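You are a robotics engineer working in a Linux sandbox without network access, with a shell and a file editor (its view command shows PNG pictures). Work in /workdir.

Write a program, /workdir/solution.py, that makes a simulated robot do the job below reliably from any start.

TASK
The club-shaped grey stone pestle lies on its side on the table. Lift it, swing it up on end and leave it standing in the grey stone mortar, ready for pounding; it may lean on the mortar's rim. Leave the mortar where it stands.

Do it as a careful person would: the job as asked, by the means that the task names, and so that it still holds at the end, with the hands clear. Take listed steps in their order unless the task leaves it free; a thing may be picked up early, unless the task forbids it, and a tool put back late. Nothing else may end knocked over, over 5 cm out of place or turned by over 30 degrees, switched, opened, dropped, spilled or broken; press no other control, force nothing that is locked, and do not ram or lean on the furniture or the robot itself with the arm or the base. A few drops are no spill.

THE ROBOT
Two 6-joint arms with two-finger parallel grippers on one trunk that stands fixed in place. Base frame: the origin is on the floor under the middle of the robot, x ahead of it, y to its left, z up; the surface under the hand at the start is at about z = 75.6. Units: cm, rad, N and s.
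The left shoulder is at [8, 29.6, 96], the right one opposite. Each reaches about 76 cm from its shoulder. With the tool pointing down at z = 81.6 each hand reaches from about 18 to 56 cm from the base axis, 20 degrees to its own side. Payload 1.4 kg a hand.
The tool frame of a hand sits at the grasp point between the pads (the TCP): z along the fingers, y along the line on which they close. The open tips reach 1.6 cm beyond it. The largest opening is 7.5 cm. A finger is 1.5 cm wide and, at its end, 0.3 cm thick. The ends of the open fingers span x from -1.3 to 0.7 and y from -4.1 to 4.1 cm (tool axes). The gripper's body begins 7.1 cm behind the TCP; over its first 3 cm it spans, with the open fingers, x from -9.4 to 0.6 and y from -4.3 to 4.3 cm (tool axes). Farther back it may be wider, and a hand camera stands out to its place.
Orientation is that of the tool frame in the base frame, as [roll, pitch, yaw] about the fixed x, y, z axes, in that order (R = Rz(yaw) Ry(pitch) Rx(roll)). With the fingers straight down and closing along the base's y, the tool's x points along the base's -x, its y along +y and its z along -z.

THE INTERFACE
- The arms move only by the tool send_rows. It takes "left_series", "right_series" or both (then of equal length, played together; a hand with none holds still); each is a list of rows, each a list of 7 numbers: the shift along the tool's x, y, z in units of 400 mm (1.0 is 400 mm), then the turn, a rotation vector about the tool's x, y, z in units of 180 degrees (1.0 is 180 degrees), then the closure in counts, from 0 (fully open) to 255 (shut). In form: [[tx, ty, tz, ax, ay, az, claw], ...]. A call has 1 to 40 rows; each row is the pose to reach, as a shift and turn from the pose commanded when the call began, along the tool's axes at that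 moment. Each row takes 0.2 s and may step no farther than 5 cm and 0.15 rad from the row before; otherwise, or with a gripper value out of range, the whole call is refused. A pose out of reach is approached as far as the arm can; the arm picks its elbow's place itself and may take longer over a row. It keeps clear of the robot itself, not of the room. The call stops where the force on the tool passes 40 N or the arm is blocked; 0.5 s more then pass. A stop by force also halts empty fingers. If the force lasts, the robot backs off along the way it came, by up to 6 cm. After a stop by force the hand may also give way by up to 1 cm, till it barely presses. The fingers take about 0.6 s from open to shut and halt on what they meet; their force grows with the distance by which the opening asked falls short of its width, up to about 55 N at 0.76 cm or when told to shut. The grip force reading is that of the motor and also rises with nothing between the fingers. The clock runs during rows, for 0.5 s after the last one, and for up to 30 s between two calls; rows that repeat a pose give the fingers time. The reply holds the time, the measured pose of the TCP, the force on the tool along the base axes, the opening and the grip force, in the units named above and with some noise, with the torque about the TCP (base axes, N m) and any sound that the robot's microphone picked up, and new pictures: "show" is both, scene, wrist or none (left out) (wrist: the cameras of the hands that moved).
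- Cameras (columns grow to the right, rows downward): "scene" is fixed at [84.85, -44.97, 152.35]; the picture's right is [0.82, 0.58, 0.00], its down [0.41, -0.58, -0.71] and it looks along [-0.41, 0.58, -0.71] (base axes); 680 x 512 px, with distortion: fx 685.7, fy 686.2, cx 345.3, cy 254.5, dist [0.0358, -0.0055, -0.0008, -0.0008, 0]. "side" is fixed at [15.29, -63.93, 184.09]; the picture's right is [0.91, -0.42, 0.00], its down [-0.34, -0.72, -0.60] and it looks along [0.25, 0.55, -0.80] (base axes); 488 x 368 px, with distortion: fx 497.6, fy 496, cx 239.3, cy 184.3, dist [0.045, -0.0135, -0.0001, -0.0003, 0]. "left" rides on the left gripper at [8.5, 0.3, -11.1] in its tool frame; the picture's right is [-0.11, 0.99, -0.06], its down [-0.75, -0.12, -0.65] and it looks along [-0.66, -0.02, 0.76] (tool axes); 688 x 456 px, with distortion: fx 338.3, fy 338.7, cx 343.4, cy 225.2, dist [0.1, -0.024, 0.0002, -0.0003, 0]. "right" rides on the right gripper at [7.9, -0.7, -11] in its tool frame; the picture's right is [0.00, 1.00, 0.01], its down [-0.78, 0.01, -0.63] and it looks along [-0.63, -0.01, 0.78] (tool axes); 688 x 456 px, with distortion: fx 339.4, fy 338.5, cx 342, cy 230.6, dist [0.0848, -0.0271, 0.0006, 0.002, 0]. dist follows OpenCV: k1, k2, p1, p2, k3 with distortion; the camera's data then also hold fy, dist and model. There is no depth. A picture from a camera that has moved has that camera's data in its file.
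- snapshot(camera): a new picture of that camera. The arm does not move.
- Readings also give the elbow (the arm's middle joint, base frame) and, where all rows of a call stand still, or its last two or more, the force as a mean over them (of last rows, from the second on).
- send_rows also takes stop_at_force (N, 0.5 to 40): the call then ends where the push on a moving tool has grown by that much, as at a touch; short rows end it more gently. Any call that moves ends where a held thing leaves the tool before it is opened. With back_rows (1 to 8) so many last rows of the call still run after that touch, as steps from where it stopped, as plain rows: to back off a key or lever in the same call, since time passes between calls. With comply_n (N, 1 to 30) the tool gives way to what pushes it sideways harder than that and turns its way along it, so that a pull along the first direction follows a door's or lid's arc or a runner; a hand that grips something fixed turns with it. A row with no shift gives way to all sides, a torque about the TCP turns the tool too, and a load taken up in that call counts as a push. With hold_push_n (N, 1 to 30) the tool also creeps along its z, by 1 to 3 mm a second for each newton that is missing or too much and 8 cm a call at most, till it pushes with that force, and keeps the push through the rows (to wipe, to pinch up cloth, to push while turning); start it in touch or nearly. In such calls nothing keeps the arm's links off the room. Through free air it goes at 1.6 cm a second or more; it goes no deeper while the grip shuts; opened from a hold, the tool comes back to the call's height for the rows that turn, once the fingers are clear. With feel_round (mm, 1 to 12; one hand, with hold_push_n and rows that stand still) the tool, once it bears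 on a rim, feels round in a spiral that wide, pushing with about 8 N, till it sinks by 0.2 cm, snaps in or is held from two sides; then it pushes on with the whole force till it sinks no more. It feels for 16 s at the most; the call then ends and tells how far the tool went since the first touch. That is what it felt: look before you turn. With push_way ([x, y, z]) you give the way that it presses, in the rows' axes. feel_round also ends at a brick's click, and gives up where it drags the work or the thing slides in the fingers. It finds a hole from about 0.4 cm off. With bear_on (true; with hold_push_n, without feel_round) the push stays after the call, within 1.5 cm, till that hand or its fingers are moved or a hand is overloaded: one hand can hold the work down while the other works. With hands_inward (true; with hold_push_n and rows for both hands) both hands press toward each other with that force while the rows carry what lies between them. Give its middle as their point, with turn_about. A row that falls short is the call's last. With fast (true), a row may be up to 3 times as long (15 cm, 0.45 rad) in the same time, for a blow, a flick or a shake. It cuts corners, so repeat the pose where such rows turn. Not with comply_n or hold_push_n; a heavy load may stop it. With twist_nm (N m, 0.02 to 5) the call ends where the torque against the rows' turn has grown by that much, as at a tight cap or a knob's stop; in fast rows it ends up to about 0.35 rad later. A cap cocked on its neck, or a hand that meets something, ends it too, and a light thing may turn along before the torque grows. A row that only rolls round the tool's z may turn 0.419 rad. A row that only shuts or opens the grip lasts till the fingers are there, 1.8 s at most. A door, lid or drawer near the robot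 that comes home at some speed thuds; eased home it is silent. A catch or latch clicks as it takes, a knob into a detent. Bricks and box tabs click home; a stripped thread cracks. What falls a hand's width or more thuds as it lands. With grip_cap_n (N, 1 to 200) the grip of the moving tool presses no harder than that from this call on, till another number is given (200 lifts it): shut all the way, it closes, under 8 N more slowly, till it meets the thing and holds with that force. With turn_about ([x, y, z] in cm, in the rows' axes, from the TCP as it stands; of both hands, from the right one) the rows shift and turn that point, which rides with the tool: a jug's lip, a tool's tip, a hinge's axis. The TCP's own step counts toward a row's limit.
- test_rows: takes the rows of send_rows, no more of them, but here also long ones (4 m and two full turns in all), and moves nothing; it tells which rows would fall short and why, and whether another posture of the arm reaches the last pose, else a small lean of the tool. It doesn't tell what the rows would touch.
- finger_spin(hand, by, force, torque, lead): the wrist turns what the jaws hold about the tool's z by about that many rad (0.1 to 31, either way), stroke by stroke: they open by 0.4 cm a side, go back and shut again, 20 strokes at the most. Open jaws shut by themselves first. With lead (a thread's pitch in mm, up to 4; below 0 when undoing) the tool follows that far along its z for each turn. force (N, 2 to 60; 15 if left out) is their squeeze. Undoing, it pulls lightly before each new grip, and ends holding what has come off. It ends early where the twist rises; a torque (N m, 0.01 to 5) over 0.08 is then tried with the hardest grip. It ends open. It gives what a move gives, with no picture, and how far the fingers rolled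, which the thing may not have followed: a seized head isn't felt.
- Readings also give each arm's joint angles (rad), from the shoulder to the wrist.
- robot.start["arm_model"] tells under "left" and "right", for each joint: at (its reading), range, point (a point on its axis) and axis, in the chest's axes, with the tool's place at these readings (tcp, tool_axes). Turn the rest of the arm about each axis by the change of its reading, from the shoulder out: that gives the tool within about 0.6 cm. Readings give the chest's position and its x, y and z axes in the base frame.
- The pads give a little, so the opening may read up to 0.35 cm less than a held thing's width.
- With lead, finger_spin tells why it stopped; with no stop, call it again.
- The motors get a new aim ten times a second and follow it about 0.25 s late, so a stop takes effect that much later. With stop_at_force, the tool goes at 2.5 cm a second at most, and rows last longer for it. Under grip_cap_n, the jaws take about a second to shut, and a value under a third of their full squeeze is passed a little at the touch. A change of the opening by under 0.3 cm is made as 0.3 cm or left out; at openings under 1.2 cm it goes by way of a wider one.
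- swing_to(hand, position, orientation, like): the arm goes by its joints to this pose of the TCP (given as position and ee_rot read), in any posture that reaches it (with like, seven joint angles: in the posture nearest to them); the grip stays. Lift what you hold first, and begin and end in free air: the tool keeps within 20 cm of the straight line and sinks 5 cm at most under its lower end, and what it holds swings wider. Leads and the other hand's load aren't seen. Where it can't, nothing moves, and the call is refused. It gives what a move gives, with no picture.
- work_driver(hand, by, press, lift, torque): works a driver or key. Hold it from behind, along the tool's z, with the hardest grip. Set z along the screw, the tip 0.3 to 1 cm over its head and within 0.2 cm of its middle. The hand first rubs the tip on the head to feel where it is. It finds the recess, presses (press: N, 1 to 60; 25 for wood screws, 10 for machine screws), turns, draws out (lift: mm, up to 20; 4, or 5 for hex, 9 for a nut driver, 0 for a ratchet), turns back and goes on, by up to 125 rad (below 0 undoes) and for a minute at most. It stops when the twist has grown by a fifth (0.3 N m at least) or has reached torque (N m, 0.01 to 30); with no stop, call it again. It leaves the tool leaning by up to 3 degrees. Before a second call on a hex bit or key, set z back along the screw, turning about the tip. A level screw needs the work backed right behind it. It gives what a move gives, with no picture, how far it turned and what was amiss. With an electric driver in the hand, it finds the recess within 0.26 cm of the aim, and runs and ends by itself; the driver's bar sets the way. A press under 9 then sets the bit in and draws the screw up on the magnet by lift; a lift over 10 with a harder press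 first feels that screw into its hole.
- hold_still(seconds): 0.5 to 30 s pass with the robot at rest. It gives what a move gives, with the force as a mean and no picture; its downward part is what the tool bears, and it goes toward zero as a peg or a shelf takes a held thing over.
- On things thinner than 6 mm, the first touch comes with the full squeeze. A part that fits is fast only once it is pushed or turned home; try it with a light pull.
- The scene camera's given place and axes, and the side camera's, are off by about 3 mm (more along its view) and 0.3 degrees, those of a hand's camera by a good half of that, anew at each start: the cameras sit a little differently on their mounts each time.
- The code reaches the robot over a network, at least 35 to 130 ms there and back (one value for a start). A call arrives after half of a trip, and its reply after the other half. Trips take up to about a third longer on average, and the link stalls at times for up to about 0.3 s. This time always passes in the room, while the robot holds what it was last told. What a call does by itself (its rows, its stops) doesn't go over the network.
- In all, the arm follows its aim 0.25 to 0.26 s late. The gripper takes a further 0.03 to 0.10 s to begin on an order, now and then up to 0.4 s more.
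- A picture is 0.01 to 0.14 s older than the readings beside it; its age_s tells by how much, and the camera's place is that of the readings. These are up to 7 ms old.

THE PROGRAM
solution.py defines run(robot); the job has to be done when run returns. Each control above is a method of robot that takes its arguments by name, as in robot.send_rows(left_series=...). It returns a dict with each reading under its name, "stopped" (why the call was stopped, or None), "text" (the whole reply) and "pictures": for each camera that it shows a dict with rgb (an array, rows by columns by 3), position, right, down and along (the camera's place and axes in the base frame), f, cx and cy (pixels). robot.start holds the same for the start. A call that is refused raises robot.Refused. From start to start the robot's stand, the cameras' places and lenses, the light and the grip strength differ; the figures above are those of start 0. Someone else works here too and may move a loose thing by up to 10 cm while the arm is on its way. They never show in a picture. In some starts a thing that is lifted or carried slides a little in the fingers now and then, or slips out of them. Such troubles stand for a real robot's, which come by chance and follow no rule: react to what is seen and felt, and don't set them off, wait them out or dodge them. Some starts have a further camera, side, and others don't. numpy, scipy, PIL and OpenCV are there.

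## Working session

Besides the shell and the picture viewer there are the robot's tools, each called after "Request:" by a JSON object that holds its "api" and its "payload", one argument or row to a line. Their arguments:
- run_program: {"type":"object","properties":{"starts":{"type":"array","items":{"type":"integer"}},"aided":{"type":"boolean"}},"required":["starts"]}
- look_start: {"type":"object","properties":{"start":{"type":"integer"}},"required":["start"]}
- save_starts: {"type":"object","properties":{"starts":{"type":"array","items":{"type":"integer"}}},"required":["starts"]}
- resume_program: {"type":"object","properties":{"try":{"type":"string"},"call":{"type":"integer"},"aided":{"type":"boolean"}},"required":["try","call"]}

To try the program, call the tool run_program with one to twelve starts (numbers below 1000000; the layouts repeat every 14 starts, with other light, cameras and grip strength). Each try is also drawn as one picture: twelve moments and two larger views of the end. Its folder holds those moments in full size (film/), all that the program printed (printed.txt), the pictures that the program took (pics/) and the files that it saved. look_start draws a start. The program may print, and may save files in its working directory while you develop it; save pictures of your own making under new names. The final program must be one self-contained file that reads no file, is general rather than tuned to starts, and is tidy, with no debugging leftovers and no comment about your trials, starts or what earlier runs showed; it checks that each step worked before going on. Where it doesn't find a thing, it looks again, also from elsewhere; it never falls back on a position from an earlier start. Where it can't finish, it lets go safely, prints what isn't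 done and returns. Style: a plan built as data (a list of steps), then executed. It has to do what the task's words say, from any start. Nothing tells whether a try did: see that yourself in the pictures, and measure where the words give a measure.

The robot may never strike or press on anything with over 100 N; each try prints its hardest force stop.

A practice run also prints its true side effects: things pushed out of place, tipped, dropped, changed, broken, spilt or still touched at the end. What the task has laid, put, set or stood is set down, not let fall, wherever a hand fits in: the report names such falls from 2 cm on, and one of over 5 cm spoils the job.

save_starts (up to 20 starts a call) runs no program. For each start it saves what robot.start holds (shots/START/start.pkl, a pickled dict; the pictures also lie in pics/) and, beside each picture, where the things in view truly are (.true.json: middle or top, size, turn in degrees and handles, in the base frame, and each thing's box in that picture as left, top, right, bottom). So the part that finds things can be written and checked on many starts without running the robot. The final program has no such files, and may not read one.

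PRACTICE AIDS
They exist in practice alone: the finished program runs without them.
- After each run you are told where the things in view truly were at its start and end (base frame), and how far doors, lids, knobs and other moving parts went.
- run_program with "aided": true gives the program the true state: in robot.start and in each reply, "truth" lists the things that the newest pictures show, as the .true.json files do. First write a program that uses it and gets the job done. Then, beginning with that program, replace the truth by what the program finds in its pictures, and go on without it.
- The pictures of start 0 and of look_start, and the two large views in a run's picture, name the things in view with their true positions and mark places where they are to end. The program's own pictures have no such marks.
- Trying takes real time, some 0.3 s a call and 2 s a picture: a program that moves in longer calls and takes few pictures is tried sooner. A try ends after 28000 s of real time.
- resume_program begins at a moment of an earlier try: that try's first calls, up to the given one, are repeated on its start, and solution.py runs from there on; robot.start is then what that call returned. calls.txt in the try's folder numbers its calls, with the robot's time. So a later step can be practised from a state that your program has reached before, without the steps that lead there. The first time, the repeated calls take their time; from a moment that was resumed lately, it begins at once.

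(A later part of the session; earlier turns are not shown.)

```bash
cd /workdir/dev && cat p0_head.py p1_shapes.py
```

```text
"""Stand the pestle in the mortar, head down and leaning lightly on the rim.

The pestle is held by its handle, with the fingers slanting toward its head, so that the hand stays
above the mortar once the pestle is on end. Where that grip is out of reach, the pestle is first laid
down nearer. Each plan is a list of steps; after a step that fails, the robot looks again and plans anew.

Lengths are in cm and angles in rad. The pose of a thing is a vector of seven numbers: a point on its
axis (the pestle's middle, the mortar's foot), the axis (head to handle, foot to rim) and its relative
size. The pose of a tool is a 4 x 4 matrix. Most functions also take stacks of poses.
"""
import re
from collections import namedtuple

import cv2
import numpy as np
from scipy.spatial.transform import Rotation

UP = np.array([0.0, 0.0, 1.0])
HANDS = ("left", "right")
FIXED_CAMERAS = ("scene", "side")
NOMINAL_TABLE = 76.0
WORK_AREA = ((18.0, 90.0), (-55.0, 55.0))

# The pestle: places along its axis from the middle, the radius there, and the depth of its rounded ends.
PESTLE_ALONG = np.array([-5.9, -4.25, -2.25, 0.0, 2.25, 4.25, 6.35])
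PESTLE_RADIUS = np.array([1.98, 1.95, 1.76, 1.55, 1.35, 1.4, 1.47])
PESTLE_ENDS = np.array([1.85, 1.43])
HEAD, BALANCE, HANDLE, KNOB = -5.9, -1.2, 3.0, 6.0

# The mortar: rim and foot are rings (radius, height, half thickness); the outer wall is radius by height.
RIM = np.array([6.3, 8.45, 0.65])
FOOT = np.array([4.55, 0.5, 0.7])
WALL_HEIGHT = np.array([4.0, 5.0, 6.2, 7.5])
WALL_RADIUS = np.array([6.05, 6.45, 6.77, 6.96])
MORTAR_FLOOR = 2.35
# Its visible edges: the ring, angles from its nearest point, and the outer (1) or inner (-1) edge.
ARCS_FROM_ABOVE = ((RIM, np.linspace(1.25, 2 * np.pi - 1.25, 25), 1),
                   (RIM, np.linspace(0, 2 * np.pi, 40, endpoint=False), -1),
                   (FOOT, np.linspace(-1.2, 1.2, 12), 1))
ARCS_FROM_BELOW = ((RIM, np.linspace(-1.15, 1.15, 20), -1),)

SHUT = 255
FULL_OPENING = 7.5
GRASP_OPENING = 6.0
NARROW_OPENING = 4.8            # for reaching into the mortar
FIRM_GRIP, LIGHT_GRIP = 200, 25  # N at most; in a light grip the pestle can pivot
EMPTY_OPENING = 1.5             # fingers that shut farther hold no pestle
HANDLE_SLANT = np.radians(-25)  # of the fingers, from square to the pestle; below 0 is toward its head
LEAN = np.radians(18)           # of the pestle as it is put into the mortar
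STEEPEST_HAND = np.radians(38)  # below level, at the mortar; a steeper hand has too little reach
ENTRY_GAP = 2.6                 # between pestle and rim as it is lowered
SEAT_GAP = 0.9                  # the same before it is eased against the rim
RIM_PUSH = 9.0                  # N, read with the joints' friction, once the pestle touches the rim
MOST_LEAN = np.radians(35)      # of a pestle that counts as standing
CARRY_HEIGHT = 3.0
HOVER_HEIGHT = 4.5
LEVEL_HAND_ERROR = 3.5          # how much lower than it reads a loaded, level hand may be

# Qualities of a match between a shape and the pictures, from beyond doubt down to barely there.
SURE, FAIR, WEAK, FAINT = 0.55, 0.42, 0.37, 0.2
ROUNDS = 12


# ---------------------------------------------------------------- geometry

def dot(a, b):
    return np.einsum("...i,...i->...", a, b)


def length(vector):
    return np.sqrt(dot(vector, vector))


def unit(vector):
    return vector / np.maximum(length(vector), 1e-9)[..., None]


def across(vector, axis):
    """The part of a vector that is square to a unit axis."""
    return vector - dot(vector, axis)[..., None] * axis


def heading(angle):
    return np.stack([np.cos(angle), np.sin(angle), np.zeros_like(angle)], -1)


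def angle_between(a, b):
    return np.arccos(np.clip(dot(unit(a), unit(b)), -1.0, 1.0))


def grid(*values):
    """All combinations of the values, as one flat array for each argument."""
    return [column.ravel() for column in np.meshgrid(*values, indexing="ij")]


def box(xs, ys, zs):
    return np.stack(grid(xs, ys, zs), -1).astype(float)


def thing_pose(point, axis, size):
    point, axis = np.broadcast_arrays(point, axis)
    return np.concatenate([point, axis, np.full(point.shape[:-1] + (1,), size)], -1)


def parts(thing):
    """Point, axis and size of a thing, shaped to combine with a list of points."""
    return thing[..., None, :3], unit(thing[..., None, 3:6]), thing[..., None, 6:]


def tool_pose(position, axes):
    pose = np.zeros(np.broadcast_shapes(np.shape(position)[:-1], axes.shape[:-2]) + (4, 4))
    pose[..., :3, :3], pose[..., :3, 3], pose[..., 3, 3] = axes, position, 1.0
    return pose


def shifted(pose, shift):
    return tool_pose(pose[..., :3, 3] + shift, pose[..., :3, :3])


def transformed(pose, points):
    return points @ np.swapaxes(pose[..., :3, :3], -1, -2) + pose[..., None, :3, 3]


def carried(pose, thing):
    """The pose of a thing that is given in the axes of a tool."""
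    return thing_pose(transformed(pose, thing[None, :3])[..., 0, :], pose[..., :3, :3] @ thing[3:6], thing[6])


def facing_of(pose):
    """The level direction in which a tool's fingers point."""
    return unit(across(pose[..., :3, 2], UP))


def turn_between(start, end):
    """The rotation vector from one tool pose to another, in the axes of the first."""
    return Rotation.from_matrix(start[:3, :3].T @ end[:3, :3]).as_rotvec()


def distance_between(start, end):
    """How far apart two tool poses are; a tenth of a rad counts as 1 cm."""
    return max(length(end[:3, 3] - start[:3, 3]), 10 * length(turn_between(start, end)))


def blend(start, end, shares):
    """Tool poses on the straight way from start to end."""
    turns = Rotation.from_rotvec(np.outer(shares, turn_between(start, end))).as_matrix()
    return tool_pose(start[:3, 3] + np.outer(shares, end[:3, 3] - start[:3, 3]), start[:3, :3] @ turns)


# ---------------------------------------------------------------- the two things

def pestle_outline(pestle, eye, start=HEAD):
    """Points on the pestle's outline as seen from eye, from start to the handle's end, and the normals there."""
    middle, axis, size = parts(pestle)
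    shaft, arc = np.linspace(PESTLE_ALONG[0], PESTLE_ALONG[-1], 14), np.linspace(0, np.pi, 9)[1:-1]
    along = np.r_[shaft, shaft, np.repeat(shaft[[0, -1]], len(arc))]
    around = np.r_[np.repeat([0, np.pi], len(shaft)), -arc, arc]
    along, around = along[along >= start, None], around[along >= start, None]
    radius = np.interp(along, PESTLE_ALONG, PESTLE_RADIUS) * size
    centre = middle + along * size * axis
    sight = unit(centre - eye)
    side = unit(np.cross(axis, sight))
    ahead = np.cross(sight, side)
    end_on = dot(sight, axis)[..., None] ** 2
    depth = np.sqrt((np.where(along < 0, *PESTLE_ENDS) * size) ** 2 * (1 - end_on) + radius ** 2 * end_on)
    points = centre + radius * np.cos(around) * side + depth * np.sin(around) * ahead
    return points, unit(depth * np.cos(around) * side + radius * np.sin(around) * ahead)


def mortar_outline(mortar, eye, arcs=ARCS_FROM_ABOVE):
    """Points on the edges of the mortar's wall and of arcs of its rings as seen from eye, and the normals there."""
    foot, axis, size = parts(mortar)
    near = unit(across(eye - foot, axis))
    side = np.cross(axis, near)
    points, normals = [], []
    for (radius, height, thickness), angles, outward in arcs:
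        radial = np.cos(angles)[:, None] * near + np.sin(angles)[:, None] * side
        centre = foot + size * (radius * radial + height * axis)
        normals.append(outward * unit(np.cross(centre - eye, np.cross(axis, radial))))
        points.append(centre + size * thickness * normals[-1])
    height, radius = size * WALL_HEIGHT[:, None], size * WALL_RADIUS[:, None]
    flare = np.gradient(WALL_RADIUS, WALL_HEIGHT)[:, None]
    eye_height, eye_distance = dot(eye - foot, axis)[..., None], dot(eye - foot, near)[..., None]
    cosine = np.clip((radius + flare * (eye_height - height)) / (eye_distance + 1e-6), -0.95, 0.95)
    for way in (-1, 1):
        radial = cosine * near + way * np.sqrt(1 - cosine ** 2) * side
        points.append(foot + radius * radial + height * axis)
        normals.append(unit(radial - flare * axis))
    return np.concatenate(points, -2), np.concatenate(normals, -2)


def hidden_by_mortar(mortar, points, eye):
    points, eye = (points - mortar[:3]) / mortar[6], (eye - mortar[:3]) / mortar[6]
    inside = length(points[..., :2]) < RIM[0]
    hidden = np.zeros(inside.shape, bool)
    for height, radius in zip(WALL_HEIGHT + RIM[2], WALL_RADIUS):
        share = (height - points[..., 2]) / np.maximum(eye[2] - points[..., 2], 1e-3)
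        passing = length(points[..., :2] + share[..., None] * (eye - points)[..., :2])
        hidden |= (share > 0) & np.where(inside, passing > RIM[0] - RIM[2], passing < radius)
    return hidden


def lying_pestle(x, y, yaw, table, size):
    """The pose of a pestle that rests on both of its ends."""
    head, handle = PESTLE_RADIUS[[0, -1]]
    middle = np.stack([x, y, np.full(np.shape(x), table + size * (head + handle) / 2)], -1)
    return thing_pose(middle, unit(heading(yaw) + UP * (handle - head) / np.ptp(PESTLE_ALONG)), size)


def leaning_pestle(mortar, toward, lean, gap, size):
    """The pose of a pestle with its head on the mortar's floor and its shaft a gap away from the rim."""
    up = mortar[3:6]
    toward = unit(across(toward, up))
    head_height = MORTAR_FLOOR * mortar[6] + PESTLE_ENDS[0] * size
    from_rim = RIM[2] * mortar[6] + np.interp(-1.0, PESTLE_ALONG, PESTLE_RADIUS) * size + gap
    head_out = RIM[0] * mortar[6] - (RIM[1] * mortar[6] - head_height) * np.tan(lean) - from_rim / np.cos(lean)
    axis = np.cos(lean) * up + np.sin(lean) * toward
    return thing_pose(mortar[:3] + head_height * up + head_out * toward - HEAD * size * axis, axis, size)


def pestle_points(pestle, along=PESTLE_ALONG):
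    middle, axis, size = parts(pestle)
    return middle + np.reshape(along, (-1, 1)) * size * axis


def distance_from_mortar(mortar, points):
    """How far points are outside the mortar, taken as solid."""
    offset = points - mortar[:3]
    beside = length(offset[..., :2]) - mortar[6] * np.interp(offset[..., 2], WALL_HEIGHT, WALL_RADIUS)
    above = offset[..., 2] - mortar[6] * (RIM[1] + RIM[2])
    return np.where(np.minimum(beside, above) > 0, np.hypot(beside, above), np.maximum(beside, above))


def pestle_room(mortar, pestle):
    return (distance_from_mortar(mortar, pestle_points(pestle)) - PESTLE_RADIUS).min(-1)


def lean_of(pestle):
    return angle_between(pestle[3:6], UP)


def head_of(pestle):
    return pestle_points(pestle, HEAD)[..., 0, :]


def in_mortar(mortar, pestle):
    return length(head_of(pestle)[:2] - mortar[:2]) < RIM[0] - RIM[2]


def rim_gap(mortar, pestle):
    """The least distance between the pestle and the mortar's rim."""
    along = np.linspace(PESTLE_ALONG[0], PESTLE_ALONG[-1], 50)
    offset, up = pestle_points(pestle, along) - mortar[:3], mortar[3:6]
    radius, height, thickness = RIM * mortar[6]
    distance = np.hypot(length(across(offset, up)) - radius, dot(offset, up) - height)
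    return (distance - thickness - pestle[6] * np.interp(along, PESTLE_ALONG, PESTLE_RADIUS)).min()


def grip_at(along, slant, size, depth=0.0):
    """The pestle's pose in tool axes when it is held at a place along it, with the fingers at a slant
    and its axis a depth beyond the grasp point."""
    axis = np.stack([-np.cos(slant), np.zeros_like(slant), np.sin(slant)], -1)
    outward = np.cross([0.0, 1.0, 0.0], axis)
    return thing_pose(np.expand_dims(depth, -1) * outward - np.expand_dims(along, -1) * size * axis, axis, size)


def grip_measures(grip):
    """The place along the pestle, the slant and the depth of a grip."""
    return -dot(grip[:3], grip[3:6]) / grip[6], np.arctan2(grip[5], -grip[3]), np.cross(grip[3:6], grip[:3])[1]


def tool_for(grip, pestle, facing=-UP):
    """The tool pose that has the pestle in this grip, with the fingers pointing as nearly as they can along facing."""
    def frame(thing, other):
        axis, other = np.broadcast_arrays(unit(thing[..., 3:6]), other)
        second = unit(across(other, axis))
        return np.stack([axis, second, np.cross(axis, second)], -1)

    axes = frame(pestle, facing) @ np.swapaxes(frame(grip, UP), -1, -2)
    return tool_pose(pestle[..., :3] - dot(axes, grip[..., None, :3]), axes)
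```

```bash
cd /workdir/dev && cat p2_vision.py p3_arm.py
```

```text
# ---------------------------------------------------------------- seeing

def blurred(image, sigma):
    return cv2.GaussianBlur(image, (0, 0), sigma)


def sample(image, pixels):
    """Values of an image at an array of pixel places; zero outside it."""
    flat = np.clip(pixels, -9, 9999).astype(np.float32).reshape(-1, pixels.shape[-2], 2)
    return cv2.remap(image, flat, None, cv2.INTER_LINEAR).reshape(pixels.shape[:-1] + image.shape[2:])


def sharp_edges(colour, grain):
    """Edge contrast and direction (as a doubled angle), without the soft edges of shadows and reflections."""
    dx, dy = (cv2.Sobel(colour, -1, *order, scale=grain / 8) for order in ((1, 0), (0, 1)))
    contrast = np.sqrt(dot(dx, dx) + dot(dy, dy))
    doubled = np.arctan2(2 * dot(dx, dy), dot(dx, dx) - dot(dy, dy))
    pixels = np.dstack(np.indices(contrast.shape)[::-1])
    step = 2 * grain * heading(doubled / 2)[..., :2]
    peak = np.maximum(contrast - (sample(contrast, pixels + step) + sample(contrast, pixels - step)) / 2, 0)
    return peak, heading(doubled)[..., :2]


class View:
    """A picture with its camera, its edges, and the part of it that the robot doesn't cover."""

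    def __init__(self, picture, robot_hulls, grain=1.0):
        self.eye = np.array(picture["position"], float)
        self.axes = np.array([picture[name] for name in ("right", "down", "along")], float)
        self.focal = np.array([picture["f"], picture.get("fy", picture["f"])])
        self.centre = np.array([picture["cx"], picture["cy"]])
        self.distortion = picture.get("dist", np.zeros(5))
        red, green, blue = np.moveaxis(np.log(blurred(np.float32(picture["rgb"]), 0.75 * grain) + 25), -1, 0)
        self.colour = np.dstack([(red + green + blue) / 3, 2 * (red - blue), 2 * green - red - blue])
        self.free = np.ones(red.shape, np.float32)
        for hull in robot_hulls:
            hull = hull[(hull - self.eye) @ self.axes[2] > 1.0]
            if len(hull) > 2:
                cv2.fillConvexPoly(self.free, cv2.convexHull(np.int32(self.project(hull))), 0)
        self.free = cv2.erode(self.free, np.ones((5, 5)))
        contrast, direction = sharp_edges(self.colour, grain)
        self.bold_lines = length(blurred(contrast[..., None] * direction, 3.0)) > 0.018
        strength = contrast / (0.5 * contrast + blurred(contrast, 4 * grain) + 0.005)
        self.edges = (strength * self.free)[..., None] * direction
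        self.grain, self.spread_edges, self.stone = grain, {}, None

    def project(self, points):
        local = (points - self.eye) @ self.axes.T
        x, y = (local[..., i] / np.maximum(local[..., 2], 0.1) for i in (0, 1))
        k1, k2, p1, p2, k3 = self.distortion
        r2 = np.minimum(x * x + y * y, 2.0)
        gain = 1 + r2 * (k1 + r2 * (k2 + r2 * k3)) + 2 * np.clip(p1 * y + p2 * x, -0.01, 0.01)
        return np.stack([x * gain + p2 * r2, y * gain + p1 * r2], -1) * self.focal + self.centre

    def at(self, image, points):
        return sample(image, self.project(points))

    def learn_stone(self, mortar):
        """Rate each pixel by how like the mortar's rim it is in this camera's colours."""
        rim = mortar[:3] + mortar[6] * (RIM[0] * heading(np.linspace(0, 2 * np.pi, 40)) + RIM[1] * UP)
        rim = rim[self.at(self.free, rim) > 0.99]
        if len(rim) > 8:
            difference = (self.colour - np.median(self.at(self.colour, rim), 0) + [0.15, 0, 0]) / [0.4, 0.22, 0.07]
            self.stone = np.float32(np.exp(-0.5 * dot(difference, difference)))

    def edge_support(self, points, normals, spread):
        """How well each outline point lies on an edge of its direction, give or take spread grains."""
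        if spread not in self.spread_edges:
            ridges = blurred(self.edges, spread * self.grain) - blurred(self.edges, (2 * spread + 6) * self.grain)
            self.spread_edges[spread] = ridges * np.float32(np.hypot(1, spread / 2)) * self.free[..., None]
        pixels = self.project(points)
        nx, ny = np.moveaxis(unit(self.project(points + 0.1 * normals) - pixels), -1, 0)
        edge = sample(self.spread_edges[spread], pixels)
        return edge[..., 0] * (nx * nx - ny * ny) + edge[..., 1] * 2 * nx * ny

    def colour_support(self, points, normals):
        """How much more like stone the picture is just inside each outline point than just outside."""
        if self.stone is None:
            return 0.0
        inner, outer = self.project(points - 0.7 * normals), self.project(points + 0.7 * normals)
        shown = sample(self.free, inner)
        return (sample(self.stone, inner) - sample(self.stone, outer) * sample(self.free, outer) - 0.2) * shown


class Match:
    """Compares poses of one shape with a set of views. A mortar, if given, may hide part of the shape."""

    def __init__(self, outline, views, mortar=None):
        self.outline, self.views, self.mortar = outline, views, mortar

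    def shown(self, points, view):
        return True if self.mortar is None else ~hidden_by_mortar(self.mortar, points, view.eye)

    def score(self, poses, spread=1.0):
        total = np.zeros(poses.shape[:-1])
        for view in self.views:
            points, normals = self.outline(poses, view.eye)
            support = view.edge_support(points, normals, spread) + 0.6 * view.colour_support(points, normals)
            total += (support * self.shown(points, view)).mean(-1)
        return total

    def share_seen(self, pose):
        """The share of the outline that can be seen, summed over the views."""
        outlines = [(view, self.outline(pose, view.eye)[0]) for view in self.views]
        return sum((view.at(view.free, points) * self.shown(points, view)).mean() for view, points in outlines)

    def quality(self, pose, spread=1.0):
        """The mean support of the outline where it can be seen; low if little of it can."""
        return self.score(pose, spread) / max(self.share_seen(pose), 0.4)

    def refine(self, guess, freedom, spreads=(3.0, 2.0, 1.0), count=300):
        """The best pose near a guess. Each row of freedom is one likely deviation from it."""
        random = np.random.default_rng(0)
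        mean, scatter = np.zeros(len(freedom)), np.eye(len(freedom))
        for spread in np.repeat(spreads, 5):
            tried = random.multivariate_normal(mean, scatter, count)
            value = self.score(guess + tried @ freedom, spread) - 0.004 * dot(tried, tried)
            best = tried[np.argsort(-value)[:count // 7]]
            scatter = 0.25 * scatter + 0.75 * (best - mean).T @ (best - mean) / len(best)
            mean = best.mean(0)
        pose = guess + mean @ freedom
        return thing_pose(pose[:3], unit(pose[3:6]), pose[6])

    def search(self, poses, freedom, keep, apart=3.0):
        """The best few distinct poses out of many, refined, the best first."""
        value = np.concatenate([self.score(poses[i:i + 1000], 3.0) for i in range(0, len(poses), 1000)])
        found = []
        while len(found) < keep and np.isfinite(value).any():
            best = poses[np.argmax(value)]
            found.append(self.refine(best, freedom, (2.0, 1.0), 140))
            value[(length(poses[:, :3] - best[:3]) < apart) & (dot(poses[:, 3:6], best[3:6]) > 0.9)] = -np.inf
        return sorted(found, key=self.score, reverse=True)


def freedom(shift=0.0, rise=0.0, turn=0.0, tip=0.0, size=0.0):
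    """Likely deviations of a thing's pose; shift and turn are level, rise and tip are vertical."""
    spread = np.array([shift, shift, rise, turn, turn, tip, size])
    return np.diag(spread)[spread > 0]


def tilting_freedom(height):
    """Likely deviations of an upright thing that shifts, and tilts about a point at this height on its axis."""
    return np.r_[freedom(0.5, 0.3), 0.06 * thing_pose(-height * np.eye(3)[:2], np.eye(3)[:2], 0.0)]


def find_mortar(views, table, table_doubt):
    """The mortar's pose, or None. Each camera's small mounting error is taken out, with the mortar as its mark."""
    match = Match(mortar_outline, views)
    x, y, z = grid(*(np.arange(*span, 1.0) for span in WORK_AREA), table + table_doubt * np.array([-1, 0, 1]))
    rough = match.search(thing_pose(np.stack([x, y, z], -1), UP, 1.0), freedom(0.7, table_doubt, size=0.04), 3)[0]
    weights, pull, sightings = np.diag([1e-6, 1e-6, table_doubt ** -2]), UP * table / table_doubt ** 2, []
    for view in views:
        alone = Match(mortar_outline, [view])
        seen = alone.refine(rough, freedom(0.7, size=0.03))
        if alone.score(seen) > 0.25:
            square_to_sight = across(np.eye(3), unit(seen[:3] - view.eye)) / 0.4 ** 2
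            weights, pull = weights + square_to_sight, pull + square_to_sight @ seen[:3]
            sightings.append((view, seen, alone.quality(seen)))
    if not any(quality > FAIR for _, _, quality in sightings):
        return None
    foot, sizes = np.linalg.solve(weights, pull), []
    for view, seen, _ in sightings:
        sizes.append(seen[6] * length(foot - view.eye) / length(seen[:3] - view.eye))
        view.eye = view.eye + across(foot - seen[:3], unit(seen[:3] - view.eye))
    return thing_pose(foot, UP, np.mean(sizes))


def find_mortar_near(view, expected, pestle):
    """The mortar under the pestle's head in a hand's close view, and the quality of the match."""
    shifts = np.arange(-2.4, 2.5, 0.3)
    foot = np.r_[expected[:2], head_of(pestle)[2] - PESTLE_ENDS[0] - MORTAR_FLOOR]
    arcs = ARCS_FROM_ABOVE if view.eye[2] > foot[2] + RIM[1] + 2.0 else ARCS_FROM_BELOW
    match = Match(lambda mortar, eye: mortar_outline(mortar, eye, arcs), [view])
    poses = thing_pose(foot + box(shifts, shifts, shifts), expected[3:6], expected[6])
    found = match.search(poses, tilting_freedom(RIM[1] * expected[6]), 12, 0.8)
    pose = max(found, key=lambda pose: match.score(pose) - 0.01 * length(pose[:3] - foot) ** 2)
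    return pose, match.quality(pose)


def find_lying_pestles(views, mortar):
    """Poses in which the pestle may lie on the table, each with the quality of its match."""
    for view in views:
        view.learn_stone(mortar)
    match = Match(pestle_outline, views, mortar)
    x, y, yaw = grid(*(np.arange(*span, 1.25) for span in WORK_AREA), np.arange(24) * np.pi / 12)
    poses = lying_pestle(x, y, yaw, mortar[2], 1.0)
    poses = poses[length(poses[:, :2] - mortar[:2]) > FOOT[0] + 1.5]
    found = []
    for pose in match.search(poses, freedom(0.7, 0.1, 0.12, size=0.03), 10):
        reverse = lying_pestle(*pose[:2], np.arctan2(-pose[4], -pose[3]), mortar[2], 1.0)
        pose = max(pose, match.refine(reverse, freedom(0.4, 0.1, 0.04, size=0.03), (2.0, 1.0), 140), key=match.score)
        # A table's edge or a skirting board goes on matching beyond the ends, a pestle doesn't.
        beyond = match.score(thing_pose(pose[:3] + np.outer([-14, 14], pose[3:6]), pose[3:6], pose[6]), 3.0)
        found.append(((match.score(pose) - max(beyond.max(), 0.0)) / len(views), pose))
    return found


def find_pestle_near(view, expected, mortar):
    """The lying pestle in a hand's close view, either way round, and the quality of the match."""
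    match = Match(pestle_outline, [view], mortar)
    shifts, turns = np.arange(-5.0, 5.1, 0.5), np.arange(-0.3, 0.31, 0.1)
    x, y, rise, turn = grid(shifts, shifts, [-1.0, 0.0, 1.0], np.r_[turns, turns + np.pi])
    axes = heading(np.arctan2(expected[4], expected[3]) + turn) + UP * expected[5]
    poses = thing_pose(expected[:3] + np.stack([x, y, rise], -1), axes, expected[6])
    pose = match.search(poses, freedom(0.5, 0.6, 0.06, 0.05, 0.015), 4)[0]
    return pose, match.quality(pose)


def find_handle_near(view, expected):
    """The slumped pestle in a hand's close view, which shows only its handle, and the quality of the match."""
    match = Match(lambda pestle, eye: pestle_outline(pestle, eye, HANDLE), [view])
    shifts = np.arange(-2.4, 2.5, 0.3)
    poses = thing_pose(expected[:3] + box(shifts, shifts, shifts), expected[3:6], expected[6])
    found = match.search(poses, freedom(0.3, 0.3), 12, 0.6)
    pose = max(found, key=lambda pose: match.score(pose) - 0.02 * length(pose[:3] - expected[:3]) ** 2)
    return pose, match.quality(pose)


def find_held_pestle(view, tool, held):
    """The pestle's pose in the axes of the tool that holds it, and the quality of the match.

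    The camera tells well how far the pestle has slid along its axis, but not its slant or its depth
    between the fingers. Those are changed only where that makes a clearly better match.
    """
    match = Match(pestle_outline, [view])
    along, slant, depth = grip_measures(held)

    def best_of(slides, pivots, sinks, looseness):
        grips = grip_at(along + slides, slant + pivots, held[6], depth + sinks)
        poses = np.array([carried(tool, grip) for grip in grips])
        guess = poses[np.argmax(match.score(poses, 3.0) - 0.01 * abs(slides) - 0.05 * abs(pivots) - 0.03 * abs(sinks))]
        axis, closing = guess[3:6], tool[:3, 1]
        pivot = thing_pose(np.cross(closing, guess[:3] - tool[:3, 3]), np.cross(closing, axis), 0.0)
        return match.refine(guess, np.array([
            thing_pose(0.4 * axis, 0.0, 0.0), thing_pose(0.2 * closing, 0.0, 0.0), thing_pose(0.0, 0.03 * closing, 0.0),
            thing_pose(0.3 * looseness * np.cross(axis, closing), 0.0, 0.0), 0.1 * looseness * pivot]))

    slides = np.arange(-3.0, 3.1, 0.5)
    slid = best_of(*grid(slides, 0.0, 0.0), 0.0)
    turned = best_of(*grid(slides, np.radians(np.arange(-25, 26, 5)), [-0.8, 0.0, 0.8]), 1.0)
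    print("   ", np.array(grip_measures(carried(np.linalg.inv(tool), slid))), np.array(grip_measures(carried(np.linalg.inv(tool), turned))), np.array([match.quality(slid), match.quality(turned), match.quality(slid, 2.0), match.quality(turned, 2.0)]))  #D
    pose = turned if match.quality(turned, 2.0) > max(FAIR, 1.3 * match.quality(slid, 2.0)) else slid
    return carried(np.linalg.inv(tool), pose), match.quality(pose, 2.0)


def find_standing_pestle(views, mortar):
    """The pestle as it rests in the mortar on its head, and the quality of the match."""
    for view in views:
        view.learn_stone(mortar)
    match = Match(pestle_outline, views, mortar)
    found = []
    for leans in np.radians(np.arange(16, 56, 3)).reshape(2, -1):
        toward, lean = grid(np.radians(np.arange(0, 360, 6)), leans)
        poses = leaning_pestle(mortar, heading(toward), lean[:, None], 0.2, 1.0)
        found += match.search(poses, freedom(0.2, 0.12, 0.02, 0.02, 0.01), 2)
    # Seen end on, all leans look alike; the steeper one is preferred then.
    pose = max(found, key=lambda pose: match.score(pose) - 0.15 * lean_of(pose))
    return pose, match.quality(pose)


class BareTable:
    """How far each place on the table is from other things and from the table's edge."""

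    CELL = 0.25

    def __init__(self, views, mortar, pestle):
        xs, ys = (np.arange(*span, self.CELL) for span in WORK_AREA)
        places = box(xs, ys, [mortar[2]]).reshape(len(xs), len(ys), 3)
        offset = places - pestle[:3]
        at_pestle = length(offset - np.clip(dot(offset, pestle[3:6]), -6, 6)[..., None] * pestle[3:6]) < 6.5
        taken = np.zeros(at_pestle.shape, bool)
        for view in views:
            edges = view.bold_lines * cv2.erode(view.free, np.ones((17, 17)))
            at_mortar = cv2.dilate(np.uint8(hidden_by_mortar(mortar, places, view.eye)
                                            | (length(places - mortar[:3]) < RIM[0])), np.ones((15, 15)))
            taken |= (view.at(edges, places) > 0.5) & (at_mortar == 0) & ~at_pestle
        self.distance = self.CELL * cv2.distanceTransform(np.uint8(~taken), cv2.DIST_L2, 5)

    def room(self, points):
        return sample(self.distance, (points[..., :2] - np.array(WORK_AREA)[:, 0])[..., ::-1] / self.CELL)


# ---------------------------------------------------------------- the arms

def hand_hulls(opening):
    """Corner points of the two fingers and the gripper's body, in tool axes."""
    finger = np.r_[box([-1.2, 0.7], [0, 0.3], [1.6]), box([-3.0, 0.9], [0, 2.7], [-5.5])] + [0, opening / 2, 0]
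    return [finger, finger * [1, -1, 1], box([-9.4, 0.6], [-5.0, 5.0], [-6.0, -10.0])]


class Kinematics:
    """Joint angles of one arm for tool poses, with the measures taken from the robot's arm model."""

    JOINTS = [0, 1, 3, 4, 5, 6]

    def __init__(self, model, chest):
        points, axes = np.array(model["point"]) + chest, np.array(model["axis"])
        pose = tool_pose(np.array(model["tcp"]) + chest, np.array(model["tool_axes"]).T)
        wrist = points[6] + axes[6] * dot(points[5] - points[6], axes[6])
        self.base = np.r_[points[0, :2], points[1, 2]]
        self.wrist = (wrist - pose[:3, 3]) @ pose[:3, :3]
        self.links = length(np.diff([self.base, points[1], points[3], points[4], wrist], axis=0))
        angles = self.solve(pose)[0]
        hinge = np.cross(UP, heading(angles[0]))
        own_axes = [UP, hinge, hinge, hinge, np.cross(wrist - points[4], hinge), pose[:3, 2]]
        signs = np.sign(dot(axes[self.JOINTS], np.array(own_axes)))
        travel = np.array(model["range"])[self.JOINTS].T - np.array(model["at"])[self.JOINTS]
        self.limits = np.sort(angles + signs * travel, axis=0)

    def solve(self, pose):
        """The six angles, the reach that is left, and the places of shoulder, elbow, forearm's end and wrist."""
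        offset, upper, fore, last = self.links
        wrist = pose[..., :3, 3] + pose[..., :3, :3] @ self.wrist
        yaw = np.arctan2(wrist[..., 1] - self.base[1], wrist[..., 0] - self.base[0])
        out, x, z = heading(yaw), pose[..., :3, 0], pose[..., :3, 2]
        hinge = np.cross(UP, out)
        link = unit(across(z, hinge))
        shoulder, end = self.base + offset * out, wrist - last * link
        span = length(end - shoulder)
        dip, pitch = (np.arctan2(-v[..., 2], dot(v, out)) for v in (end - shoulder, link))
        first = dip - np.arccos(np.clip((upper ** 2 + span ** 2 - fore ** 2) / (2 * upper * span), -1, 1))
        second = dip + np.arccos(np.clip((fore ** 2 + span ** 2 - upper ** 2) / (2 * fore * span), -1, 1))
        unrolled = np.cross(hinge, link)
        roll = np.arctan2(dot(x, np.cross(z, unrolled)), dot(x, unrolled))
        sideways = np.arcsin(np.clip(dot(z, hinge), -1, 1))
        elbow = shoulder + upper * (np.cos(first)[..., None] * out - np.sin(first)[..., None] * UP)
        angles = np.stack([yaw, first, second - first, pitch - second, sideways, roll], -1)
        return angles, upper + fore - span, np.stack([shoulder, elbow, end, wrist], -2)

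    def within_reach(self, poses, margin=0.3):
        """The poses, drawn in toward the shoulder where the arm would have to be longer."""
        _, reach, joints = self.solve(poses)
        return shifted(poses, np.minimum(reach - margin, 0)[..., None] * unit(joints[..., 2, :] - joints[..., 0, :]))

    def spare(self, pose):
        """How far a pose is within reach, in cm; a tenth of a rad before a joint's stop counts as 1 cm."""
        angles, reach, _ = self.solve(pose)
        return np.minimum(reach, 10 * np.minimum(angles - self.limits[0], self.limits[1] - angles).min(-1))


class StepFailed(Exception):
    """A step didn't have the effect that the plan counts on."""


class Misjudged(StepFailed):
    """A close look shows that the pestle lies otherwise than the plan has it."""


class Arm:
    """One soft arm. It comes to rest off its aim, so each move shifts the aim by what the tool has yet to go."""

    def __init__(self, robot, name):
        self.robot, self.name = robot, name
        self.kinematics = Kinematics(robot.start["arm_model"][name], np.array(robot.start["chest position"]))
        self.read(robot.start)
        self.aim, self.closure = self.pose, 0
        picture = robot.start["pictures"].get(name) or robot.snapshot(camera=name)["pictures"][name]
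        self.camera = (picture["position"] - self.pose[:3, 3]) @ self.pose[:3, :3]

    def read(self, reply):
        axes = Rotation.from_euler("xyz", reply[f"{self.name}_ee_rot"]).as_matrix()
        self.pose = tool_pose(np.array(reply[f"{self.name}_position"]), axes)
        self.opening, self.force = reply[f"{self.name}_gripper_width"], np.array(reply[f"{self.name}_force"])

    def send(self, aims, closures, **options):
        for first in range(0, len(aims), 40):
            rows = [[*(aim[:3, 3] - self.aim[:3, 3]) @ self.aim[:3, :3] / 40, *turn_between(self.aim, aim) / np.pi]
                    for aim in aims[first:first + 40]]
            series = [[*map(float, row), int(closure)] for row, closure in zip(rows, closures[first:])]
            reply = self.robot.send_rows(**{f"{self.name}_series": series}, **options)
            self.read(reply)
            if reply["stopped"]:
                self.aim = self.pose
                raise StepFailed(reply["stopped"])
            fell_short = re.search(r"out of reach[^:]*: rows? (\d+)", reply["text"])
            self.aim = aims[first + (int(fell_short[1]) if fell_short else len(rows)) - 1]
            if fell_short:
                raise StepFailed(f"the {self.name} arm is at the end of its reach")

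    def move(self, goal, pace=1.0):
        """One smooth, straight move."""
        lead = self.aim[:3, 3] - self.pose[:3, 3]
        if length(lead) > 8.0:
            self.relax()
            raise StepFailed(f"the {self.name} hand is held back")
        end = tool_pose(goal[:3, 3] + lead, goal[:3, :3] @ self.pose[:3, :3].T @ self.aim[:3, :3])
        rows = max(length(end[:3, 3] - self.aim[:3, 3]) / 2.0, length(turn_between(self.aim, end)) / 0.08) / pace
        time = np.linspace(0, 1, int(rows) + 4)[1:]
        aims = self.kinematics.within_reach(blend(self.aim, end, time * time * (3 - 2 * time)))
        self.send(aims, [self.closure] * len(aims))

    def settle(self, goal, tolerance=0.3, pace=1.0):
        """Move, and correct until the tool is there."""
        for _ in range(6):
            self.move(goal, pace)
            error = distance_between(self.pose, goal)
            if error < tolerance:
                return
        if error > tolerance + 0.8:
            raise StepFailed(f"the {self.name} hand stays {error:.1f} cm off its goal")

    def touch_down(self, goal, leeway, press):
        """Sink in short steps until the tool is borne up, which has to be at goal's height, give or take leeway.
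        It then stays a distance press above its aim, whereas a hanging load keeps it below."""
        stalled = False
        while self.pose[2, 3] - self.aim[2, 3] < press + (0.0 if stalled else 0.7):
            height = self.pose[2, 3]
            if height < goal[2, 3] - leeway:
                raise StepFailed(f"the {self.name} hand met nothing on its way down")
            self.move(tool_pose(np.r_[(self.pose if stalled else goal)[:2, 3], height - 0.4], goal[:3, :3]))
            stalled = height - self.pose[2, 3] < 0.12
        self.relax()
        if self.pose[2, 3] > goal[2, 3] + leeway:
            raise StepFailed(f"the {self.name} hand met something too early on its way down")

    def relax(self):
        """Bring the aim to where the tool is, so that it neither presses nor springs when the fingers open."""
        rows = 3 + int(distance_between(self.aim, self.pose) / 0.3)
        self.send(blend(self.aim, self.pose, np.linspace(0, 1, rows + 1)[1:]), [self.closure] * rows)

    def set_fingers(self, opening, rows=3, **options):
        closures = np.clip(SHUT * (1 - np.linspace(self.opening, opening, rows) / FULL_OPENING), 0, SHUT)
        self.closure = int(closures[-1])
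        self.send([self.aim] * (rows + 2), [*closures, self.closure, self.closure], **options)

    def hulls(self, own_camera):
        """Point sets whose convex hulls cover the arm; for its own camera, the hand alone."""
        hulls = [transformed(self.pose, hull) for hull in hand_hulls(self.opening)]
        if own_camera:
            return hulls
        shoulder, elbow, end, wrist = self.kinematics.solve(self.pose)[2]
        palm, camera = transformed(self.pose, np.array([self.kinematics.wrist + 5.5 * UP, 1.08 * self.camera]))
        motor = wrist + 7 * unit(np.cross(wrist - end, np.cross(UP, shoulder - self.kinematics.base)))
        ball = unit(box(*[[-1, 0, 1]] * 3))
        links = [(shoulder, elbow, 5), (elbow, end, 5), (end, wrist, 4.5), (wrist, motor, 4.5), (wrist, palm, 4.5),
                 (palm, camera, 1.7)]
        return hulls + [np.r_[a + radius * ball, b + radius * ball] for a, b, radius in links]

    def clearance(self, poses, mortar, opening=GRASP_OPENING):
        """The least distance of the hand from the mortar and, but for the fingertips, from the table."""
        fingers = np.concatenate(hand_hulls(opening)[:2])
        body = box([-9.4, -4.4, 0.6], [-5.0, 0.0, 5.0], [-6.5])
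        points = transformed(poses, np.r_[fingers, body, [1.08 * self.camera, self.kinematics.wrist]])
        radii = np.r_[np.zeros(len(fingers) + len(body)), 2.0, 8.0]
        above = (points[..., 2] - mortar[2] - radii)[..., len(fingers):]
        return np.minimum(above.min(-1), (distance_from_mortar(mortar, points) - radii).min(-1))
```

```bash
cd /workdir/dev && sed -n 1,310p p4_job.py
```

```text
# ---------------------------------------------------------------- what the robot knows

class World:
    """The arms, and the mortar and the pestle as they were last seen or felt."""

    def __init__(self, robot):
        self.robot = robot
        self.arms = [Arm(robot, name) for name in HANDS]
        self.cameras = [name for name in FIXED_CAMERAS if name in robot.start["pictures"]]
        self.table, self.table_doubt = NOMINAL_TABLE, 0.7
        self.mortar = self.pestle = self.bare_table = None
        self.close_mortar = None  # the mortar as the hand that works at it sees it
        self.holder = self.grip = None
        self.was_over_mortar = False
        self.way_back = []     # tool poses that the held pestle has passed since it left the table
        self.false_leads = []  # places where a close look showed no pestle

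    def view(self, camera, grain=1.0):
        picture = self.robot.snapshot(camera=camera)["pictures"][camera]
        return View(picture, [hull for arm in self.arms for hull in arm.hulls(camera == arm.name)], grain)

    def close_view(self, arm):
        return self.view(arm.name, 1.6)

    def fixed_views(self):
        return [self.view(camera) for camera in self.cameras]

    def toward_mortar(self, arm):
        return unit(across(self.mortar[:3] - arm.kinematics.base, UP))


# ---------------------------------------------------------------- choosing grips, places and ways

def shortfall(value, wanted):
    return np.maximum(wanted - value, 0.0)


def cost_of(strain):
    """A strain is zero where there is reach and room to spare, and over one where a move can't be made."""
    return 25 * strain ** 2 + np.where(strain > 1, np.inf, 0)


def cheapest(options):
    """The best of some options, each of which begins with its cost."""
    cost, *choice = min(options, key=lambda option: option[0])
    if not np.isfinite(cost):
        raise StepFailed("the pestle or the mortar is out of reach")
    return choice


def hand_down(position, yaw, slant=0.0):
    return tool_for(grip_at(0.0, slant, 1.0), thing_pose(position, heading(yaw), 1.0))


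def look_pose(arm, pestle, grasp):
    """Where the hand's camera looks down on the whole pestle before a grasp."""
    ahead = -unit(across(grasp[:3, 0], UP))
    slant = min(np.arcsin(dot(grasp[:3, 2], ahead)), 0.17)
    pose = tool_for(grip_at(1.5, slant, 1.0), thing_pose(pestle[:3], ahead, 1.0), grasp[:3, 2])
    return arm.kinematics.within_reach(shifted(pose, 11.0 * pose[:3, :3] @ unit(arm.camera)), 1.0)


def grasp_strain(world, arm, grasp):
    spare = np.minimum(arm.kinematics.spare(grasp), arm.kinematics.spare(shifted(grasp, HOVER_HEIGHT * UP)))
    room = np.minimum(*(arm.clearance(shifted(grasp, rise * UP), world.mortar) for rise in (0.0, HOVER_HEIGHT)))
    return np.maximum(shortfall(spare, 2.5) / 2.0, shortfall(room, 2.5) / 2.4)


def choose_grasp(world, arm, grip, pestle):
    """The tool pose for a grip on the lying pestle, and its strain. The hand tilts sideways only where it must."""
    tilts = np.radians(np.arange(-24, 25, 4))
    grasps = tool_for(grip[..., None, :], pestle, np.outer(np.tan(tilts), np.cross(UP, pestle[3:6])) - UP)
    strain = np.maximum(grasp_strain(world, arm, grasps), 1.3 * np.sqrt(abs(tilts)))
    return np.take_along_axis(grasps, strain.argmin(-1)[..., None, None, None], -3)[..., 0, :, :], strain.min(-1)


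def standing_tool(mortar, facing, grip, gap):
    """The tool pose that has the pestle on the mortar's floor and a gap from its rim, leaning toward the hand."""
    lean = max(LEAN, -grip_measures(grip)[1] - STEEPEST_HAND)
    return tool_for(grip, leaning_pestle(mortar, -facing, lean, gap, grip[6]), facing)


def entry_tool(world, arm, grip, rise):
    return shifted(standing_tool(world.mortar, world.toward_mortar(arm), grip, ENTRY_GAP), rise * UP)


def over_mortar(world, arm, grip):
    depth = (RIM[1] + RIM[2] - MORTAR_FLOOR) * world.mortar[6]
    return entry_tool(world, arm, grip, depth + LEVEL_HAND_ERROR + 2.0)


def standing_strain(world, arm, grip):
    poses = np.array([over_mortar(world, arm, grip), entry_tool(world, arm, grip, 0.0)])
    return max(shortfall(arm.kinematics.spare(poses).min(), 3.0) / 2.7,
               shortfall(arm.clearance(poses, world.mortar).min(), 1.5) / 1.4)


def choose_swing(world, arm, grip, start):
    """Tool poses that turn the pestle on end about its head, which drifts to where there is room; and their strain."""
    shares = np.array([0.25, 0.5, 0.75, 1.0])
    turned = blend(start, entry_tool(world, arm, grip, 0.0), shares)
    drifts = box(np.arange(-12.0, 13.0, 2.0), np.arange(-12.0, 13.0, 2.0), [0.0])
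    heads = head_of(carried(start, grip)) + drifts[:, None] * shares[:, None]
    heads[..., 2] = world.table + PESTLE_RADIUS[0] + CARRY_HEIGHT + shares * (LEVEL_HAND_ERROR - 1.0)
    swings = shifted(turned, heads - head_of(carried(turned, grip)))
    room = np.minimum(arm.clearance(swings, world.mortar), pestle_room(world.mortar, carried(swings, grip)))
    strain = np.maximum(shortfall(arm.kinematics.spare(swings), 3.0) / 2.7, shortfall(room, 4.5) / 3.0).max(-1)
    best = np.argmin(cost_of(strain) + 0.5 * length(drifts))
    return swings[best], strain[best]


def handle_strain(world, arm, pestle):
    """The strain of taking the pestle by its handle where it lies, and standing it in the mortar."""
    grip = grip_at(HANDLE, HANDLE_SLANT, pestle[6])
    grasp, strain = choose_grasp(world, arm, grip, pestle)
    return max(strain, standing_strain(world, arm, grip), choose_swing(world, arm, grip, grasp)[1])


def choose_fetch(world):
    """How to lay the pestle down so that its handle can be gripped: arm, grip, place, and the arm that goes on."""
    pestle, size = world.pestle, world.pestle[6]
    handle = grip_at(HANDLE, HANDLE_SLANT, size)
    x, y, yaw = grid(np.arange(34.0, 62.0, 1.5), np.arange(-33.0, 34.0, 1.5), np.radians(np.arange(0, 360, 10)))
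    places = lying_pestle(x, y, yaw, world.mortar[2], size)
    place_cost = (length(places[:, :2] - pestle[:2]) + 3 * angle_between(places[:, 3:6], pestle[3:6])
                  + 3 * shortfall(world.bare_table.room(pestle_points(places)).min(-1), 11.0)
                  + 3 * shortfall(pestle_room(world.mortar, places), 7.0))
    go_on = {arm: 3 * cost_of(grasp_strain(world, arm, tool_for(handle, places)))
             + cost_of(standing_strain(world, arm, handle)) for arm in world.arms}
    options = []
    for arm in world.arms:
        for square in (0.0, np.pi):
            along, slant = grid(np.arange(-6.2, 6.0, 0.5), np.radians(np.arange(-45, 46, 3)))
            grips = grip_at(along, square + slant, size)
            grasps, strain = choose_grasp(world, arm, grips, pestle)
            grip_cost = (cost_of(strain) + 2 * abs(along - BALANCE) + 4 * abs(slant)
                         + 2 * shortfall(world.bare_table.room(grasps[:, :3, 3]), 8.0))
            grip = grips[np.argmin(grip_cost)]
            lay_cost = grip_cost.min() + place_cost + cost_of(grasp_strain(world, arm, tool_for(grip, places)))
            for second in world.arms:
                cost = lay_cost + go_on[second] + 5 * (second is not arm)
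                options += [(cost[i] + cost_of(handle_strain(world, second, places[i])), arm, grip, places[i], second)
                            for i in np.argsort(cost)[:10]]
    return cheapest(options)


def righting_ways(mortar, slumped, grasp, facing):
    """Two runs of tool poses that guide a slumped pestle by its knob, about which it may pivot: the first swings it
    nearly upright over its head, the second brings it toward the hand until it hangs against the rim."""
    size, shares = slumped[6], np.linspace(0, 1, 5)[1:, None]
    standing = leaning_pestle(mortar, -facing, LEAN, -0.3, size)
    heads = np.array([head_of(slumped), head_of(slumped) + 1.1 * UP, head_of(standing) + 1.1 * UP])
    stages = thing_pose(heads, np.array([slumped[3:6], unit(slumped[3:6] + 3 * UP), standing[3:6]]), size)
    stages = np.concatenate([start + shares * (end - start) for start, end in zip(stages, stages[1:])])
    slant = grip_measures(carried(np.linalg.inv(grasp), slumped))[1]
    last_grip = grip_at(KNOB, np.clip(slant, -LEAN - STEEPEST_HAND, HANDLE_SLANT), size)
    turned = blend(grasp, tool_for(last_grip, standing, facing), np.linspace(0, 1, len(stages) + 1)[1:])
    unpivoted = carried(turned @ np.linalg.inv(grasp), slumped)
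    return np.split(shifted(turned, (pestle_points(stages, KNOB - HEAD) - pestle_points(unpivoted, KNOB))[:, 0]), 2)


def short_of(grasp, distance):
    """A tool pose on the gently sinking way to a grasp at the mortar."""
    return shifted(grasp, distance * (0.25 * UP - facing_of(grasp)))


def choose_end_grip(world):
    """How to take a slumped pestle where its handle sticks out of the mortar: arm, grip and the way the hand faces."""
    along, slant = grid(np.arange(4.0, 5.3, 0.2), np.radians(np.arange(-66, 40, 3)))
    grips = grip_at(along, slant, world.pestle[6], 0.2)
    options = []
    for arm in world.arms:
        for facing in heading(np.radians(np.arange(0, 360, 4))):
            grasps = tool_for(grips, world.pestle, facing)
            way = np.array([short_of(grasps, distance) for distance in (0.0, 12.0)])
            cameras = transformed(way, arm.camera[None])[..., 0, :]
            cost = (cost_of(shortfall(arm.kinematics.spare(way).min(0), 3.0) / 2.5)
                    + 4 * cost_of(shortfall(arm.clearance(way, world.mortar, NARROW_OPENING).min(0), 1.0) / 1.4)
                    + 5 * shortfall(cameras[0, :, 2] - world.table, 5.5)
                    + 2 * shortfall(world.bare_table.room(cameras).min(0), 4.0) + 25 * along + 150 * abs(grasps[:, 2, 1]))
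            best = np.argmin(cost)
            ways = righting_ways(world.mortar, world.pestle, grasps[best], facing)
            spare = arm.kinematics.spare(np.array(ways)).min()
            options.append((cost[best] + cost_of(shortfall(spare, 2.0) / 1.7), arm, grips[best], facing))
    return cheapest(options)


def travel(world, arm, goal, tolerance=0.8, pace=1.0):
    """Go to goal by the simplest way that stays within reach and clear of the mortar and the table."""
    def raised(pose):
        return arm.kinematics.within_reach(shifted(pose, shortfall(pose[2, 3], world.table + 15.0) * UP))

    def margin(way):
        poses = np.concatenate([blend(a, b, np.linspace(0, 1, 20)) for a, b in zip([arm.pose] + way, way)])
        room = np.full(len(poses), np.inf)
        if world.mortar is not None:
            room = arm.clearance(poses, world.mortar, arm.opening)
            if world.holder is arm:
                room = np.minimum(room, pestle_room(world.mortar, carried(poses, world.grip)))
        return min(arm.kinematics.spare(poses).min(), room.min() - min(2.0, room[0], room[-1]) + 0.3, 0.0)

    middle = (arm.pose[:3, 3] + goal[:3, 3]) / 2
    out = across(middle - arm.kinematics.base, UP)
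    easy = hand_down(middle - unit(out) * shortfall(40.0, length(out)), np.arctan2(out[1], out[0]))
    ways = [[goal], [easy, goal], [raised(arm.pose), goal], [raised(goal), goal],
            [raised(arm.pose), raised(goal), goal], [raised(arm.pose), raised(easy), raised(goal), goal]]
    for pose in max(ways, key=margin):
        arm.settle(pose, tolerance if pose is goal else 1.5, pace)


# ---------------------------------------------------------------- steps: looking

def rise(world, arm, height):
    """Raise the hand straight up, unless it is about that high over the table already."""
    missing = world.table + height - arm.pose[2, 3]
    if missing > 2.0:
        arm.settle(arm.kinematics.within_reach(shifted(arm.pose, missing * UP)), 1.8, 0.5)


def park(world, arm):
    """Draw the hand back beside the trunk, where it hides nothing."""
    home = hand_down(arm.kinematics.base * [1, 1.05, 1] + [16.0, 0.0, -1.0], 0.0)
    if length(arm.pose[:3, 3] - home[:3, 3]) > 3.0:
        rise(world, arm, 13.0)
        travel(world, arm, home, 2.0)


def lookout_views(world, arm):
    """The table as a hand's camera sees it from high up at its own side."""
    side = np.sign(arm.kinematics.base[1])
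    travel(world, arm, hand_down(np.array([34.0, 24.0 * side, world.table + 32.0]), -0.65 * side, 0.45), 2.0)
    view = world.view(arm.name)
    park(world, arm)
    return [view]


def pestle_sightings(world, views):
    """Where the pestle may be, in the mortar or on the table: pairs of quality and pose."""
    sightings = [(quality * 0.7 ** sum(length(pose[:2] - place) < 3.0 for place in world.false_leads), pose)
                 for quality, pose in find_lying_pestles(views, world.mortar)]
    if world.was_over_mortar:
        pose, quality = find_standing_pestle(views, world.mortar)
        sightings.append((quality, pose))
    return sightings


def survey(world):
    """Find both things with the fixed cameras and, while in doubt, with each hand's camera as well."""
    world.mortar = world.pestle = None
    sightings, all_views = [(0.0, None)], []
    for arm in [None] + world.arms:
        views = lookout_views(world, arm) if arm else world.fixed_views()
        mortar = find_mortar(views, world.table, world.table_doubt)
        if world.mortar is None:
            world.mortar = mortar
        elif mortar is not None:
            views[0].eye += world.mortar[:3] - mortar[:3]
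        all_views.append(views)
        if world.mortar is not None:
            sightings += [(quality * (0.75 if arm else 1.0), pose) for quality, pose in pestle_sightings(world, views)]
        quality, pestle = max(sightings, key=lambda sighting: sighting[0])
        print("survey", arm and arm.name, mortar, quality, pestle)  #D
        if quality > SURE:
            break
    if quality < FAINT:
        raise StepFailed(f"the {'mortar' if world.mortar is None else 'pestle'} isn't in sight")
    world.pestle, world.close_mortar = pestle, world.mortar
    world.bare_table = BareTable(all_views[0], world.mortar, pestle)


def sight_mortar(world):
    """New views from the fixed cameras. The mortar is followed if it has been moved, unless the arm hides it."""
    views = world.fixed_views()
    match = Match(mortar_outline, views)
    mortar = find_mortar(views, world.mortar[2], 0.1)
    print("mortar", mortar, match.share_seen(world.mortar), match.quality(match.refine(world.mortar, freedom(0.3))), mortar is not None and match.quality(mortar))  #D
    if mortar is not None and (length(mortar[:2] - world.mortar[:2]) < 2.0 or match.quality(mortar) > SURE):
        world.mortar = world.close_mortar = mortar
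    elif match.share_seen(world.mortar) > 0.6:
        raise StepFailed("the mortar is no longer where it stood")
    return views


def sight_grasp(world, arm, grip):
    """The grasp on the pestle as the hand's own camera sees it now."""
    expected = world.pestle
    pestle, quality = find_pestle_near(world.close_view(arm), expected, world.mortar)
    print("sight", pestle, quality)  #D
    if quality < WEAK:
        world.false_leads.append(expected[:2])
        raise StepFailed("the pestle doesn't lie where it was seen")
    world.pestle = lying_pestle(*pestle[:2], np.arctan2(pestle[4], pestle[3]), world.mortar[2], expected[6])
    grasp, strain = choose_grasp(world, arm, grip, world.pestle)
    if dot(pestle[3:6], expected[3:6]) < 0 or strain > 1.05:
        raise Misjudged("the planned grip doesn't suit the way the pestle lies")
    return grasp


def check_hold(world, arm):
    """See that the pestle is still in the fingers, and how it sits there now."""
    if arm.opening < EMPTY_OPENING:
        raise StepFailed("the pestle has left the fingers")
    if in_mortar(world.mortar, world.pestle):  # the mortar hides it from the hand's camera
        return
    grip, quality = find_held_pestle(world.close_view(arm), arm.pose, world.grip)
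    print("hold", grip, np.array(grip_measures(grip)), quality)  #D
    if quality > FAIR:
        world.grip = grip
```

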